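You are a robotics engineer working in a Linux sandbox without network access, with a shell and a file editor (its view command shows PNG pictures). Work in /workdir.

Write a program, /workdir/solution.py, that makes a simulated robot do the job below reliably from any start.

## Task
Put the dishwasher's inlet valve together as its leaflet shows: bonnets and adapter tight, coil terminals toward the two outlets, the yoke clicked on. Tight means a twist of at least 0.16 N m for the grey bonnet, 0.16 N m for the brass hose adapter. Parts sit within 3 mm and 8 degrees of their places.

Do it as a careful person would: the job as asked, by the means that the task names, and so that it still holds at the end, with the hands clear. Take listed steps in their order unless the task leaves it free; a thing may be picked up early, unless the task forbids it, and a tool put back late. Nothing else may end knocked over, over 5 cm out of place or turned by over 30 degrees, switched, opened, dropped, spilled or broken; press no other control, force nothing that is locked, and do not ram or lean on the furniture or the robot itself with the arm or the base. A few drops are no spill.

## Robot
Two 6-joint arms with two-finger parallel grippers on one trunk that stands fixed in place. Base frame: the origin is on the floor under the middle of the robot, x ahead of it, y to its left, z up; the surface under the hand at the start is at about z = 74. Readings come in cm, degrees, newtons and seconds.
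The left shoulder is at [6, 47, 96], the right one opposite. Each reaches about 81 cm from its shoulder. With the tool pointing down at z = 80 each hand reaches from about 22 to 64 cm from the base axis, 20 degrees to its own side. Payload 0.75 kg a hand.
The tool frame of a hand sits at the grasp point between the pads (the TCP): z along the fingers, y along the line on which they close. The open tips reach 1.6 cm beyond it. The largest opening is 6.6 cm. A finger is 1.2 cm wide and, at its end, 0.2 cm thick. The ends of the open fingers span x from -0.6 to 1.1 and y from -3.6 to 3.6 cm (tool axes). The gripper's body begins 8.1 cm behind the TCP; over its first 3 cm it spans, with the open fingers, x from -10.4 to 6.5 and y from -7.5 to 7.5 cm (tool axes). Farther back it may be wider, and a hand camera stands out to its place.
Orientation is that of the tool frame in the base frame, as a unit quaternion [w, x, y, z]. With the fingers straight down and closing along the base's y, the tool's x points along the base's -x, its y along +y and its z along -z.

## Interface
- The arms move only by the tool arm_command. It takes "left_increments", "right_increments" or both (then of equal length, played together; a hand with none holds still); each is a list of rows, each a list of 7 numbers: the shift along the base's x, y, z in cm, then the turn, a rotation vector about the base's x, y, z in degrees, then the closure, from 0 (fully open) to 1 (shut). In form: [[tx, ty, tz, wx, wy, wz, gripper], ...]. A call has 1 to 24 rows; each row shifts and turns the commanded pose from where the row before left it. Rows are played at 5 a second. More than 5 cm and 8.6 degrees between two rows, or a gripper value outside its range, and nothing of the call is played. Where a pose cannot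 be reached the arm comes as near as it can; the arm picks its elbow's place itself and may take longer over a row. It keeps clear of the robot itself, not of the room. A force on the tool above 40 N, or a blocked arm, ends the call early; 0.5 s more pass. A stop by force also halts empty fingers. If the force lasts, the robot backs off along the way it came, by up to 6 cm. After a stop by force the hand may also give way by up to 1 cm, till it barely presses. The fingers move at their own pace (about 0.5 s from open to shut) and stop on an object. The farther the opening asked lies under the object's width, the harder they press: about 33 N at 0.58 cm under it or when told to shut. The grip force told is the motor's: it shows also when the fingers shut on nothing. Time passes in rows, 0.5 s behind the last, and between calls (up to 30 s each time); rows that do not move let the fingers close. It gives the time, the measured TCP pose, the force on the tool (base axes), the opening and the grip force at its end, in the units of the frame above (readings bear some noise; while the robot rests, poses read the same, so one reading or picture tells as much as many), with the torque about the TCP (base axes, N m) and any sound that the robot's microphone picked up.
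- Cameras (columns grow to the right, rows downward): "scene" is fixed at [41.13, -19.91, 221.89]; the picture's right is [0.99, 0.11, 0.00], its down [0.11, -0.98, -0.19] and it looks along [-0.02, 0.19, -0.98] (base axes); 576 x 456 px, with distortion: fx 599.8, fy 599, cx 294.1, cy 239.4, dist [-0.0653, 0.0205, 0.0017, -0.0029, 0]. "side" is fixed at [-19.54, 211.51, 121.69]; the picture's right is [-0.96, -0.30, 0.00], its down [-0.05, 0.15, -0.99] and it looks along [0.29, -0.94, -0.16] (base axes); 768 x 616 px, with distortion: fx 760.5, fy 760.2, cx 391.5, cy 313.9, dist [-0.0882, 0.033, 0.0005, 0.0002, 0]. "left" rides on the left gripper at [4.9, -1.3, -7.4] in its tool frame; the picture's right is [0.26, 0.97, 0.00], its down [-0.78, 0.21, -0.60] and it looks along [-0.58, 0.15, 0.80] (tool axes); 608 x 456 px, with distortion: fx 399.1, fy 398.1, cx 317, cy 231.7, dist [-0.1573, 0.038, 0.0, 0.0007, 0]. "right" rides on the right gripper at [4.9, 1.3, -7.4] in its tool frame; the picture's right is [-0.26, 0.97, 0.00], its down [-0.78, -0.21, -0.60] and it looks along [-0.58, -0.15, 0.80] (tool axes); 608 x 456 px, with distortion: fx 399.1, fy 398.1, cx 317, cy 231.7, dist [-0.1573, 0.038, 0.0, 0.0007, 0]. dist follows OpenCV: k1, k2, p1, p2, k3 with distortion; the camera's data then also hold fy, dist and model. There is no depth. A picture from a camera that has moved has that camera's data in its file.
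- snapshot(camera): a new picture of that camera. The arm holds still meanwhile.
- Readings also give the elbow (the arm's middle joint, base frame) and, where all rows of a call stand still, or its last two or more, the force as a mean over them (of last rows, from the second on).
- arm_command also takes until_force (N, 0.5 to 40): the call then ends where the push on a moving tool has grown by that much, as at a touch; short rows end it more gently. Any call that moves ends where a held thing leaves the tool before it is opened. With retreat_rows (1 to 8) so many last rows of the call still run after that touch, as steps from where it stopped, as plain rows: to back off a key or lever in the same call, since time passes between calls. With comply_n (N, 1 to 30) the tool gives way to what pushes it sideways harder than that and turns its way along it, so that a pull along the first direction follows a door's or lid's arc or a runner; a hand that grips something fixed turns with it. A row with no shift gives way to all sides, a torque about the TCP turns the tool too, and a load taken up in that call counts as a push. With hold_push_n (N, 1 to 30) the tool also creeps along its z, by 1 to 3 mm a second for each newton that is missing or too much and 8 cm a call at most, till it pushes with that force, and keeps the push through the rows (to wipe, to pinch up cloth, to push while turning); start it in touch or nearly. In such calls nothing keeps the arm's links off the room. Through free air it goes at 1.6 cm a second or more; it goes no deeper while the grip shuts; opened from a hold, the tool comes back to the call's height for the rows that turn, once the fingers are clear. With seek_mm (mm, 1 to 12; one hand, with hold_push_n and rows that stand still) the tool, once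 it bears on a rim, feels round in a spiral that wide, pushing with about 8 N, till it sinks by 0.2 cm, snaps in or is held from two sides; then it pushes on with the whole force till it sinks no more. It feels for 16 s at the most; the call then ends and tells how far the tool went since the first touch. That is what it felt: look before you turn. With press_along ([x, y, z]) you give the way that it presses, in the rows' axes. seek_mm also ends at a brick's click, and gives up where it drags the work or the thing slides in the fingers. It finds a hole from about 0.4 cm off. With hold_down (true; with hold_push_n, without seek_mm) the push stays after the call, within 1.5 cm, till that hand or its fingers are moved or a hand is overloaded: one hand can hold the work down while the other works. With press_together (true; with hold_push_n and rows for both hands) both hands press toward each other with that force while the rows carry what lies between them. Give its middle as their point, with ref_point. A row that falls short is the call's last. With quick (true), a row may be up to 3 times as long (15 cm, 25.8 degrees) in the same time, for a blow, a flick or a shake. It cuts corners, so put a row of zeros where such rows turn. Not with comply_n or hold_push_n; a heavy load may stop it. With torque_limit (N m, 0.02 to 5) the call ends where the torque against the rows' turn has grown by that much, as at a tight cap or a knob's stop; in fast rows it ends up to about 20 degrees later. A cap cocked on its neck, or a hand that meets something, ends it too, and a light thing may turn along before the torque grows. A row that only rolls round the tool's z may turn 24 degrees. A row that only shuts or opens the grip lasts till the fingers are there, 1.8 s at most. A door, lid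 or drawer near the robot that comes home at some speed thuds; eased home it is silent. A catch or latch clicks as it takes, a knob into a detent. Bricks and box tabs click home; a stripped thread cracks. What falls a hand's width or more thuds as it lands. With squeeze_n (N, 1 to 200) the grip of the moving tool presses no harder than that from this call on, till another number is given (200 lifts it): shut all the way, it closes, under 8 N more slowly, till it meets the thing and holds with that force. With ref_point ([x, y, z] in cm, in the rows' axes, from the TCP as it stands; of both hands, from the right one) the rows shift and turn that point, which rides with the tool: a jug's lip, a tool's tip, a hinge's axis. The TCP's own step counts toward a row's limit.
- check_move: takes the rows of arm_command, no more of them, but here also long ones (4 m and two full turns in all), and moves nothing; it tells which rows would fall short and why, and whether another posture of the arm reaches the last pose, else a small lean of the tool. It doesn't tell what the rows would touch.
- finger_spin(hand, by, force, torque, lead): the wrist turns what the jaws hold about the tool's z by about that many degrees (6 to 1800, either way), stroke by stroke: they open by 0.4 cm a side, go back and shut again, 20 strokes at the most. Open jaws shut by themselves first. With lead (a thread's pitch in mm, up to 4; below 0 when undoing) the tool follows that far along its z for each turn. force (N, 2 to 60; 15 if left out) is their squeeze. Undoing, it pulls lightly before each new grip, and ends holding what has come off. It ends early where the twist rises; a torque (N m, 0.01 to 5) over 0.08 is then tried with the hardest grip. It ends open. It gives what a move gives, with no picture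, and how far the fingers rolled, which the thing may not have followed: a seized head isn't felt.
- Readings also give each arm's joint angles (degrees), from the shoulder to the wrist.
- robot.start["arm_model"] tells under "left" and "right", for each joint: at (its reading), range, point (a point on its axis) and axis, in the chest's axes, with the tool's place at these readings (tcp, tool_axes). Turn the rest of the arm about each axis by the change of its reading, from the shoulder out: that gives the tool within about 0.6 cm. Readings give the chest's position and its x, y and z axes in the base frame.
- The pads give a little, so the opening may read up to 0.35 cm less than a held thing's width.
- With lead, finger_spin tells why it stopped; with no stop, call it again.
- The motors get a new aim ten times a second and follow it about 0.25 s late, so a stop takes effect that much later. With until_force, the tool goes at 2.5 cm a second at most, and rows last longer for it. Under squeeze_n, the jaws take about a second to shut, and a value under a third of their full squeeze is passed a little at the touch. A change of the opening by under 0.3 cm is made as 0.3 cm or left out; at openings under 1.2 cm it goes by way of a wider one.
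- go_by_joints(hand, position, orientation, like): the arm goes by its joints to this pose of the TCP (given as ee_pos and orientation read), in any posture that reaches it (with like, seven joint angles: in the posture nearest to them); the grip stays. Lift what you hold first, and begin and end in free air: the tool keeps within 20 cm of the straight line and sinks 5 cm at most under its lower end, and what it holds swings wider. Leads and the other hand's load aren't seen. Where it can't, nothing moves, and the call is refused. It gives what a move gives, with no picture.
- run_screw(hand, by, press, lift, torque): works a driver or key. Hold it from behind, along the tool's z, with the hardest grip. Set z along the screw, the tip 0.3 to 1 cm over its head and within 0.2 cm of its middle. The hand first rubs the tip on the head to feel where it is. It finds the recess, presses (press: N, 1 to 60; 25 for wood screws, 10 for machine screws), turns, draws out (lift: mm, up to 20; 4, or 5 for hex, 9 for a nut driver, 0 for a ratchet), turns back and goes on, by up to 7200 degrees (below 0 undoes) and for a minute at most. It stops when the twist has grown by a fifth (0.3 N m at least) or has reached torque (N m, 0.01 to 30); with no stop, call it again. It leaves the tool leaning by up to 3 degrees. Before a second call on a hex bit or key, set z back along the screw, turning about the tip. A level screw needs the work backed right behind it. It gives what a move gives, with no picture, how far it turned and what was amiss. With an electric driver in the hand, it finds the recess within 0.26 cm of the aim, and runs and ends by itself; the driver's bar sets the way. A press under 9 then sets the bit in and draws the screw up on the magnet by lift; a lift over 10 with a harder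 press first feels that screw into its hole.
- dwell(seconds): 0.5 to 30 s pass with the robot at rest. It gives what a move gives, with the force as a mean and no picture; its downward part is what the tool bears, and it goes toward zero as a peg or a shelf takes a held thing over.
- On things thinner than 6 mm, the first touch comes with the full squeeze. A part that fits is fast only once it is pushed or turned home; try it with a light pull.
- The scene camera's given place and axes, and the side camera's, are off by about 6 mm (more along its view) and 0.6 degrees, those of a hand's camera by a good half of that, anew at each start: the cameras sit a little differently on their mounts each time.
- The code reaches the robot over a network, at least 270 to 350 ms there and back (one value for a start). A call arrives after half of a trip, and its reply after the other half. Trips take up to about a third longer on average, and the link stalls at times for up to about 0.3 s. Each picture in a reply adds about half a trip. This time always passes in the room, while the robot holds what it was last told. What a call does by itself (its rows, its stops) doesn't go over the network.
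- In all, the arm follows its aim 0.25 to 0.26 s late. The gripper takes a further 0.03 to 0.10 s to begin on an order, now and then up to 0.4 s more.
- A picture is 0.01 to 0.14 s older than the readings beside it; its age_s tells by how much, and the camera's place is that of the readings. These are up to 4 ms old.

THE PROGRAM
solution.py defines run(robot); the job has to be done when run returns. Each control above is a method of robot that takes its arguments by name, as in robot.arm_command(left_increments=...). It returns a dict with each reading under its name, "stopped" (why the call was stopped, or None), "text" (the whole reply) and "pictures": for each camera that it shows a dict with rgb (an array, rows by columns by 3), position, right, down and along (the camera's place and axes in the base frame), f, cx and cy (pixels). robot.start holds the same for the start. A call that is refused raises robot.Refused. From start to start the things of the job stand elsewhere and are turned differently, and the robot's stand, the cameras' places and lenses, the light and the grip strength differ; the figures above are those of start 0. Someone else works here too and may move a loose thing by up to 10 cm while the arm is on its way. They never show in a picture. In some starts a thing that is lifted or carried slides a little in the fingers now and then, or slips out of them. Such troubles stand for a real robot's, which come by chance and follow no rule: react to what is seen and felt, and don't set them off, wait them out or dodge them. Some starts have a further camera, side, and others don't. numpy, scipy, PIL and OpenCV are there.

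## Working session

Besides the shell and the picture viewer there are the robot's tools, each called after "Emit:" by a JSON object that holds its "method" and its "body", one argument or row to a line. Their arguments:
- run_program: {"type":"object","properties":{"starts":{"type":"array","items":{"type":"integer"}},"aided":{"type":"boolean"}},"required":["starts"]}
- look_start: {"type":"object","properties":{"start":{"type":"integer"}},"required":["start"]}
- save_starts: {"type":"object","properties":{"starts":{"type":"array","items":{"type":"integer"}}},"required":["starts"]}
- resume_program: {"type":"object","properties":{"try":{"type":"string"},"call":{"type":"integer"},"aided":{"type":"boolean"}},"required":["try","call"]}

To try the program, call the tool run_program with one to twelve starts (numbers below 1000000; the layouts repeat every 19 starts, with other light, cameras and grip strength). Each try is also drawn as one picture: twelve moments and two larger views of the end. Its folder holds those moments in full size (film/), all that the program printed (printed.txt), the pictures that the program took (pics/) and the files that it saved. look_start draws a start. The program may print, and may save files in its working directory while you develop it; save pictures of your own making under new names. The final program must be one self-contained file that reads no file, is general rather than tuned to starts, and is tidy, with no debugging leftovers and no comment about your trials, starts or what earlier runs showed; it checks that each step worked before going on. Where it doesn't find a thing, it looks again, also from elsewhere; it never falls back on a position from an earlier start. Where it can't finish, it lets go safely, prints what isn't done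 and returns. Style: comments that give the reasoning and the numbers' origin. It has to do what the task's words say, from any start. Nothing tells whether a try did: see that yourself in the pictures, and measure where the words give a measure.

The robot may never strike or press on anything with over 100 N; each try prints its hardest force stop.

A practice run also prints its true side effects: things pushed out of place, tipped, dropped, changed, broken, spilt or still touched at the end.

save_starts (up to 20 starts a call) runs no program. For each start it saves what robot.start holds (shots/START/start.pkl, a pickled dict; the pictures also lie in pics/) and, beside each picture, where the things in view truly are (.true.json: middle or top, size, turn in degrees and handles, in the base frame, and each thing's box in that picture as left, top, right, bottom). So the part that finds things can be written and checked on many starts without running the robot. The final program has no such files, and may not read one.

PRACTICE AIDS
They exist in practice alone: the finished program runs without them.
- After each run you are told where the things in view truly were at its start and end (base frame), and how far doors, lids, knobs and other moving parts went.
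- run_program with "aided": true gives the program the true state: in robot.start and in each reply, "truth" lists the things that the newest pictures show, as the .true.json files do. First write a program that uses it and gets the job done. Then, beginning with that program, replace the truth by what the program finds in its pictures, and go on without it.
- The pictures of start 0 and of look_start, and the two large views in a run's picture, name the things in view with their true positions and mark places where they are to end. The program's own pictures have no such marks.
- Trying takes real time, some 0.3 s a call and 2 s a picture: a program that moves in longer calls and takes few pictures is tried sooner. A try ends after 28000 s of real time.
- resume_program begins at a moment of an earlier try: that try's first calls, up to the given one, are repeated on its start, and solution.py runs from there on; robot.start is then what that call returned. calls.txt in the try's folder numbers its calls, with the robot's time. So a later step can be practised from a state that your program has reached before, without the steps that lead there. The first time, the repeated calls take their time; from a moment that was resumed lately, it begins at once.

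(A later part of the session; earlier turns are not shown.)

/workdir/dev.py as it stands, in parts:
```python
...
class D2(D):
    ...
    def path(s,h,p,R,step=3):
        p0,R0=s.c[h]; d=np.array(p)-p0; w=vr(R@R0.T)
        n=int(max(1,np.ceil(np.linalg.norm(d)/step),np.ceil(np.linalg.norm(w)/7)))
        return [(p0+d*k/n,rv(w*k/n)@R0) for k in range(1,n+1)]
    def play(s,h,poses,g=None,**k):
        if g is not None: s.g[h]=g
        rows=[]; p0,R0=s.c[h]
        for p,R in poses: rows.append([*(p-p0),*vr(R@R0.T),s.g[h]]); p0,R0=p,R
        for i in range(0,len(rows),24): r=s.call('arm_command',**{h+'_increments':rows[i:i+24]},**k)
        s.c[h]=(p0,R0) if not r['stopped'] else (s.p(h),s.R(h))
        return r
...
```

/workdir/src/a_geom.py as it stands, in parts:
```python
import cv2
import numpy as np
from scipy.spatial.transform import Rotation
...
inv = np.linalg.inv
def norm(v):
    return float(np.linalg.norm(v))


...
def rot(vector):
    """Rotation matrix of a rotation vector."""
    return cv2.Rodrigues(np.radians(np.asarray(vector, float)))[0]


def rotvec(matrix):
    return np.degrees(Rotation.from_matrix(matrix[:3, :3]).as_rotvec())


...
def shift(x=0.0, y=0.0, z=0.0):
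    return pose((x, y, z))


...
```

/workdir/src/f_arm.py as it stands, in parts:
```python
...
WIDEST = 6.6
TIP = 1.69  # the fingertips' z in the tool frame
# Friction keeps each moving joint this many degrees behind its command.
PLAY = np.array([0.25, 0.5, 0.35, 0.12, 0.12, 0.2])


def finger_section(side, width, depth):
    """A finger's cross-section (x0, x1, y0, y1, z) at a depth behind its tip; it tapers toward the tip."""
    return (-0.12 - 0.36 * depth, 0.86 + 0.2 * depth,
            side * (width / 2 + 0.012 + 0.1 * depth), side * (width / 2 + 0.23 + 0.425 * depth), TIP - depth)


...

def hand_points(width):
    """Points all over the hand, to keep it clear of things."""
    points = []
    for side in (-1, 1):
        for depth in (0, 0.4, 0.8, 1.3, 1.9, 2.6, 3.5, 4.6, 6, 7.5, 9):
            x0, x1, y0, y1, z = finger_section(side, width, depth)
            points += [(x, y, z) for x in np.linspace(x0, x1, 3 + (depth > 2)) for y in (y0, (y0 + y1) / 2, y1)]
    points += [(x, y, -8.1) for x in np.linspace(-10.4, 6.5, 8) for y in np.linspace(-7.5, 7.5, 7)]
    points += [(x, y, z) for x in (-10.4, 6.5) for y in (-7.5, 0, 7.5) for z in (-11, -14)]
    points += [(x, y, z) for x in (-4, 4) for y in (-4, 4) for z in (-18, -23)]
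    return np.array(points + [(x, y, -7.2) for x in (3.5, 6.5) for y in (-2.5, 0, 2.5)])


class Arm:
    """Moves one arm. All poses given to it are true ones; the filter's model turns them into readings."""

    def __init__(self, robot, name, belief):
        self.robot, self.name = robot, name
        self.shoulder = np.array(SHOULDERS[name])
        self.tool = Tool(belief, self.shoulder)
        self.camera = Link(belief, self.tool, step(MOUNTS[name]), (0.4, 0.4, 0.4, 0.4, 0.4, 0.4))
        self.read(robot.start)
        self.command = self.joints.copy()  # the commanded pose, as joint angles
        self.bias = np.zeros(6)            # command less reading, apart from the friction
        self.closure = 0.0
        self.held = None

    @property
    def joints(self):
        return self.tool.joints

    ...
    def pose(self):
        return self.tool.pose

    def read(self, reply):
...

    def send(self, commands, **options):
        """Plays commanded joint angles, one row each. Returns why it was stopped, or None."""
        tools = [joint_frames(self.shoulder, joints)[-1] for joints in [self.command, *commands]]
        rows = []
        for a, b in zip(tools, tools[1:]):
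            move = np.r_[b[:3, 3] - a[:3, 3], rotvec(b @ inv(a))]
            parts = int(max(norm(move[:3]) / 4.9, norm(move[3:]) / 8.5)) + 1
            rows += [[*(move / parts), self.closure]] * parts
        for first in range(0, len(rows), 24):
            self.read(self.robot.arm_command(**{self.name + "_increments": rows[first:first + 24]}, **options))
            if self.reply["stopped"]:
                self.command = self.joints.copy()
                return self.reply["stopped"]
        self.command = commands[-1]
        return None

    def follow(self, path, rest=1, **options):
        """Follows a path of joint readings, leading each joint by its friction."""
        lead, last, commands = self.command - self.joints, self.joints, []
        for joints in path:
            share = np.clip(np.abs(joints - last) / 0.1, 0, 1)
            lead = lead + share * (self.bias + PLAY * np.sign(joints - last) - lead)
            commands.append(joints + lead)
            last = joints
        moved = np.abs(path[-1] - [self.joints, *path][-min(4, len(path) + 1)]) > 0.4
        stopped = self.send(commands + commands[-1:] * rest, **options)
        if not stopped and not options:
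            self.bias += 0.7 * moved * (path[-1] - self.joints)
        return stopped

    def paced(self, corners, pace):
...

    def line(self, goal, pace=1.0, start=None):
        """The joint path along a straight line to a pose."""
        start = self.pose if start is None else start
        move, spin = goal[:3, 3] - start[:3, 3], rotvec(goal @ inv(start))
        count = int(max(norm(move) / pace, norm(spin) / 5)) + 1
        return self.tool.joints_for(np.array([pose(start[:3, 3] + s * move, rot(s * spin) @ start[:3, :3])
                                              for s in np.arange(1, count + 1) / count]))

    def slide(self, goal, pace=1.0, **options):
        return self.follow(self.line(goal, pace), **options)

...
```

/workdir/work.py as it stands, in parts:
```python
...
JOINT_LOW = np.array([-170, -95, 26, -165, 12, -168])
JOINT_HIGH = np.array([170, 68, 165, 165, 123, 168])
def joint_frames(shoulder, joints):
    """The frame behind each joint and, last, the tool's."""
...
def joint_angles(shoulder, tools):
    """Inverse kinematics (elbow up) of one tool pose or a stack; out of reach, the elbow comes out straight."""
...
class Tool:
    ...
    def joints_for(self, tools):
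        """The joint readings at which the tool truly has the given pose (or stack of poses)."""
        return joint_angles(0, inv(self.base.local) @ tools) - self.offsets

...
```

View /workdir/v/a.png

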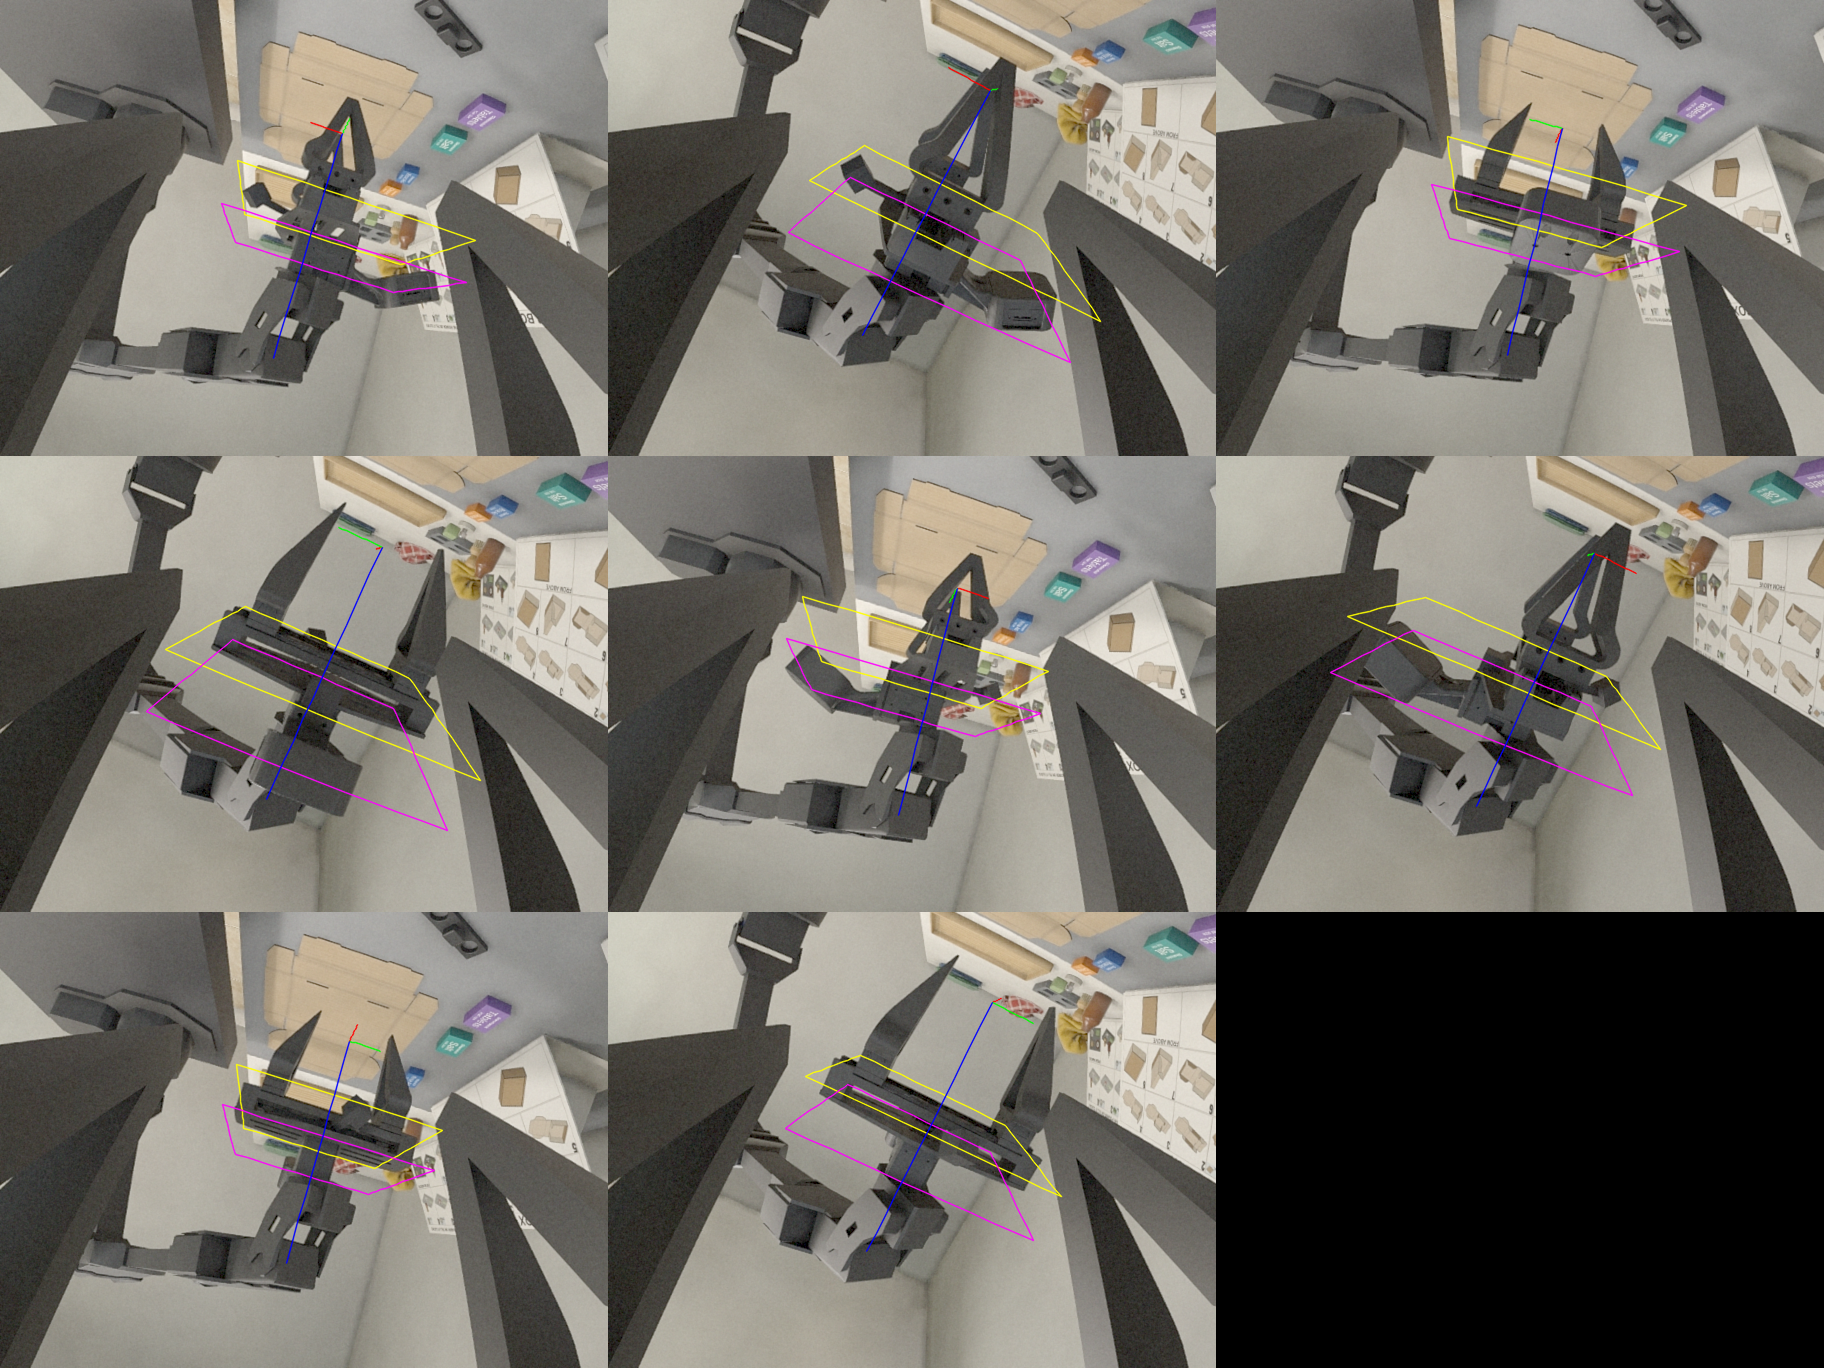

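```bash
cd /workdir; python3 - <<'EOF'
s=open('src/f_arm.py').read()
s=s.replace('''# Friction keeps each moving joint this many degrees behind its command.
PLAY = np.array([0.25, 0.5, 0.35, 0.12, 0.12, 0.2])
''','''# Friction keeps each moving joint PLAY degrees behind its command, and gravity adds SAG.
PLAY, SAG = np.array([0.3, 0.9, 0.35, 0.12, 0.15, 0.2]), np.array([0, 0.7, 0.5, 0, -0.2, 0])
STROKE = 3.0  # well over the 1.8 cm within which friction holds the hand at its height


class Trouble(Exception):
    """A step didn't go as planned; the job looks around and plans anew."""
''')
i=s.index('def hand_points('); j=s.index('class Arm:')
s=s[:i]+'''def box_points(low, high):
    grid = np.stack(np.meshgrid(*(np.linspace(a, b, int((b - a) / 1.7) + 2) for a, b in zip(low, high))), -1)
    grid = grid.reshape(-1, 3)
    return grid[np.sum((grid == low) | (grid == high), 1) + (grid[:, 2] == high[2]) > 1]


# The finger rail, the two camera mounts and the wrist, as the other hand's camera shows them, with 4 mm to spare.
HAND_BOXES = (((-3.0, -7.9, -12.5), (3.0, 7.9, -7.7)), ((3.0, -2.9, -9.5), (6.9, 2.9, -6.7)),
              ((-10.8, -3.5, -15), (-3.0, 3.5, -9.9)), ((-3.5, -3.5, -23), (3.5, 3.5, -17)))
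HAND_POINTS = np.concatenate([box_points(low, high) for low, high in HAND_BOXES])


@functools.lru_cache(maxsize=200)
def hand_points(width):
    """Points all over the hand, to keep it clear of things."""
    points = []
    for side in (-1, 1):
        for depth in (0, 0.4, 0.8, 1.3, 1.9, 2.6, 3.5, 4.6, 6, 7.5, 9):
            x0, x1, y0, y1, z = finger_section(side, width, depth)
            points += [(x, y, z) for x in np.linspace(x0, x1, 3 + (depth > 2)) for y in (y0, (y0 + y1) / 2, y1)]
    return np.r_[points, HAND_POINTS]


'''+s[j:]
s=s.replace("        self.bias = np.zeros(6)            # command less reading, apart from the friction","        self.bias = -SAG                   # command less reading, apart from the friction")
s=s.replace("            self.bias += 0.7 * moved * (path[-1] - self.joints)","            self.bias = self.bias + 0.5 * moved * (path[-1] - self.joints)")
i=s.index('    def send('); j=s.index('    def follow(')
s=s[:i]+'''    def play(self, rows, **options):
        """Plays rows of shifts and turns. Returns why it was stopped, or None."""
        rows = [[*map(float, row), self.closure] for row in rows]
        for first in range(0, len(rows), 24):
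            self.read(self.robot.arm_command(**{self.name + "_increments": rows[first:first + 24]}, **options))
            if self.reply["stopped"] or "hold_push_n" in options:
                self.command = self.joints.copy()
            if self.held and self.closure == 1 and self.width < self.held_width - 0.45:
                self.held.lost, self.held = True, None
                raise Trouble("a part slipped out of the fingers")
            if self.reply["stopped"]:
                return self.reply["stopped"]
        return None

    def send(self, commands):
        """Plays commanded joint angles, one row each, through free air or into a light touch."""
        tools = [joint_frames(self.shoulder, joints)[-1] for joints in [self.command, *commands]]
        rows = []
        for a, b in zip(tools, tools[1:]):
            move = np.r_[b[:3, 3] - a[:3, 3], rotvec(b @ inv(a))]
            parts = int(max(norm(move[:3]) / 4.9, norm(move[3:]) / 8.5)) + 1
            rows += [move / parts] * parts
        self.command = commands[-1]
        if self.play(rows):
            raise Trouble(f"the {self.name} arm was stopped: {self.reply['stopped']}")

    def go_by_joints(self, goal):
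        """A move that also makes the commanded pose known, which the rows only ever change."""
        self.command = self.tool.joints_for(goal)
        tool = joint_frames(self.shoulder, self.command)[-1]
        x, y, z, w = Rotation.from_matrix(tool[:3, :3]).as_quat().tolist()
        self.read(self.robot.go_by_joints(hand=self.name, position=tool[:3, 3].tolist(), orientation=[w, x, y, z]))

'''+s[j:]
s=s.replace("def follow(self, path, rest=1, **options):","def follow(self, path):")
s=s.replace('''        stopped = self.send(commands + commands[-1:] * rest, **options)
        if not stopped and not options:
            self.bias = self.bias + 0.5 * moved * (path[-1] - self.joints)
        return stopped
''','''        self.send(commands + commands[-1:] * 2)
        self.bias = self.bias + 0.5 * moved * (path[-1] - self.joints)
''')
i=s.index('    def line(')
s=s[:i]+'''    def slide(self, goal, pace=1.0):
        """Moves along a straight line."""
        start = self.pose
        move, spin = goal[:3, 3] - start[:3, 3], rotvec(goal @ inv(start))
        count = int(max(norm(move) / pace, norm(spin) / (5 * pace))) + 1
        tools = [pose(start[:3, 3] + s * move, rot(s * spin) @ start[:3, :3]) for s in np.arange(1, count + 1) / count]
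        self.follow(np.clip(self.tool.joints_for(np.array(tools)), JOINT_LOW - 6, JOINT_HIGH + 3))

    def lift(self, height):
        self.slide(shift(z=height) @ self.pose, 0.8)

    def stroke(self, depth=0.0, change=0.0, sway=False):
        """Rises and comes straight down again, to `depth` under the commanded pose with a `change` of its joints.

        The waist has no part in a plumb stroke, so friction holds it; `sway` shakes it loose at the top.
        """
        end = joint_frames(self.shoulder, self.command + change)[-1]
        swing_by = [-1.1, -1.1, -0.5, 0.0, 0.2, 0.2] if sway else [0.0]
        heights = [STROKE] * len(swing_by) + [*np.arange(0.2 - depth, STROKE - 0.1, 0.4)[::-1], *[-depth] * 3]
        commands = joint_angles(self.shoulder, np.array([shift(z=height) @ end for height in heights]))
        rise = np.linspace(self.command, commands[0], 4)[1:]
        commands[:len(swing_by), 0] += swing_by
        self.send([*rise, *commands])

    def correction(self, goal, turning=False):
        """The change of the joints that takes the tool to a pose, or only to its position."""
        return self.tool.joints_for(goal if turning else pose(goal[:3, 3], self.pose[:3, :3])) - self.joints

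    def aim(self, goal, tolerance):
        """Rehearses a stroke until it ends on a pose.

        Friction makes single nudges jump by millimetres, but the same stroke ends within 0.3 mm each time.
        """
        for attempt in range(12):
            miss, askew = goal[:3, 3] - self.pose[:3, 3], norm(rotvec(goal @ inv(self.pose)))
            if attempt and norm(miss[:2]) < tolerance * (1 + attempt / 12) and abs(miss[2]) < 0.1 and askew < 1:
                return
            # From afar the stroke first stops short; close by, part of the miss is chance and is left alone.
            change = self.correction(shift(z=0.3 * (norm(miss) > 1)) @ goal, askew > 0.7)
            change *= 1.0 if norm(miss) > 0.15 else 0.6
            aside = abs(np.radians(change[0])) * norm((goal[:3, 3] - self.shoulder)[:2])
            self.stroke(change=change, sway=aside > 0.7 * tolerance)

    def open(self, width):
        self.closure = float(np.clip(1 - width / WIDEST, 0, 1))
        self.play([np.zeros(6)])

    def shut(self, squeeze):
        self.closure = 1.0
        self.play([np.zeros(6)] * 2, squeeze_n=squeeze)
        self.held_width = self.width
'''
s=s.replace("        self.held = None\n","        self.held, self.held_width = None, 0.0\n",1)
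open('src/f_arm.py','w').write(s)
s=open('src/a_geom.py').read()
s=s.replace("import cv2\n","import functools\n\nimport cv2\n")
open('src/a_geom.py','w').write(s)
EOF
cat shapes_dev.py | tail -25
```

```text
    s=Shape(.2); s.box((-a,-a2,0),(a,a2,h),corner=c); s.ring(b,h); s.ring(b,0)
    s.box((-tx,-ty,tz0),(tx,-a2+.1,tz1),.5,c)
    for k in (-1,1):
        for z in (bz0,bz1): s.line((k*bx,-ty,z),(k*bx,-by,z))
        s.line((k*bx,-by,bz0),(k*bx,-by,bz1))
        for y in (-py,py): s.line((k*px,y,pz0),(k*px,y,pz1))
    return s.done()
def yoke(l=4.7,w=1.5,t=.8,hx=3.0,hr=1.03,bx=1.1,by=.9,h=2.0,c=.1,c2=.15):
    s=Shape(.2); s.box((-l,-w,0),(l,w,t),corner=c); s.box((-bx,-by,t),(bx,by,h),.5,c2,foot=False)
    for k in (-1,1): s.ring(hr,t,shift(k*hx)); s.ring(hr,0,shift(k*hx))
    return s.done()
def block(l=4,w=1.8,h=1.6,hx=2.2,hr=.68):
    s=Shape(.3); s.box((-l,-w,0),(l,w,h),corner=.1)
    for k in (-1,1): s.ring(hr,h,shift(k*hx))
    return s.done()
def body(px=6.2,y0=-2.6,y1=7.4,pt=.3,hx=5.2,hy0=-1.4,hy1=6.0,hr=.267,sx=3.,iy=5.4,sr=1.6,sb=1.28,sz=3.4,sf=2.83,dr=.38,br=1.79,bz=2.2,ir=1.25,ib=1.01,iz=5.,jr=1.44,jz=2.5,oz=1.24,orr=.59,oy=-4.71,cw=1.06,cz=1.87,dw=.975,dz=1.86,st=1.724,it=1.33,oe=.49):
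    import fitbody
    return fitbody.make(px,y0,y1,pt,hx,hy0,hy1,hr,sx,0,iy,sr,sb,sz,sf,dr,br,bz,ir,ib,iz,jr,jz,oz,orr,oy,cw,cz,dw,dz,st,it,oe)
MAKE=dict(diaphragm=diaphragm,restrictor=restrictor,strainer=strainer,plunger=plunger,adapter=adapter,bonnet=bonnet,coil=coil,yoke=yoke,block=block,body=body)
def kind_of(t): return next((k for k in ('block','diaphragm','restrictor','strainer','plunger','adapter','bonnet','coil','yoke','body') if k in t['name']),None)
def place_of(t):
    k=kind_of(t); R=rot([0,0,t['yaw']])
    if k=='bonnet' and t['tilt']>20: R=R@rot([0,t['tilt'],0])
    c={'body':(0,1.35,2.5),'coil':(0,-.75,1.5)}.get(k,(0,0,t['size'][2]/2))
    return pose(t['centre'],R)@pose(np.negative(c))
```

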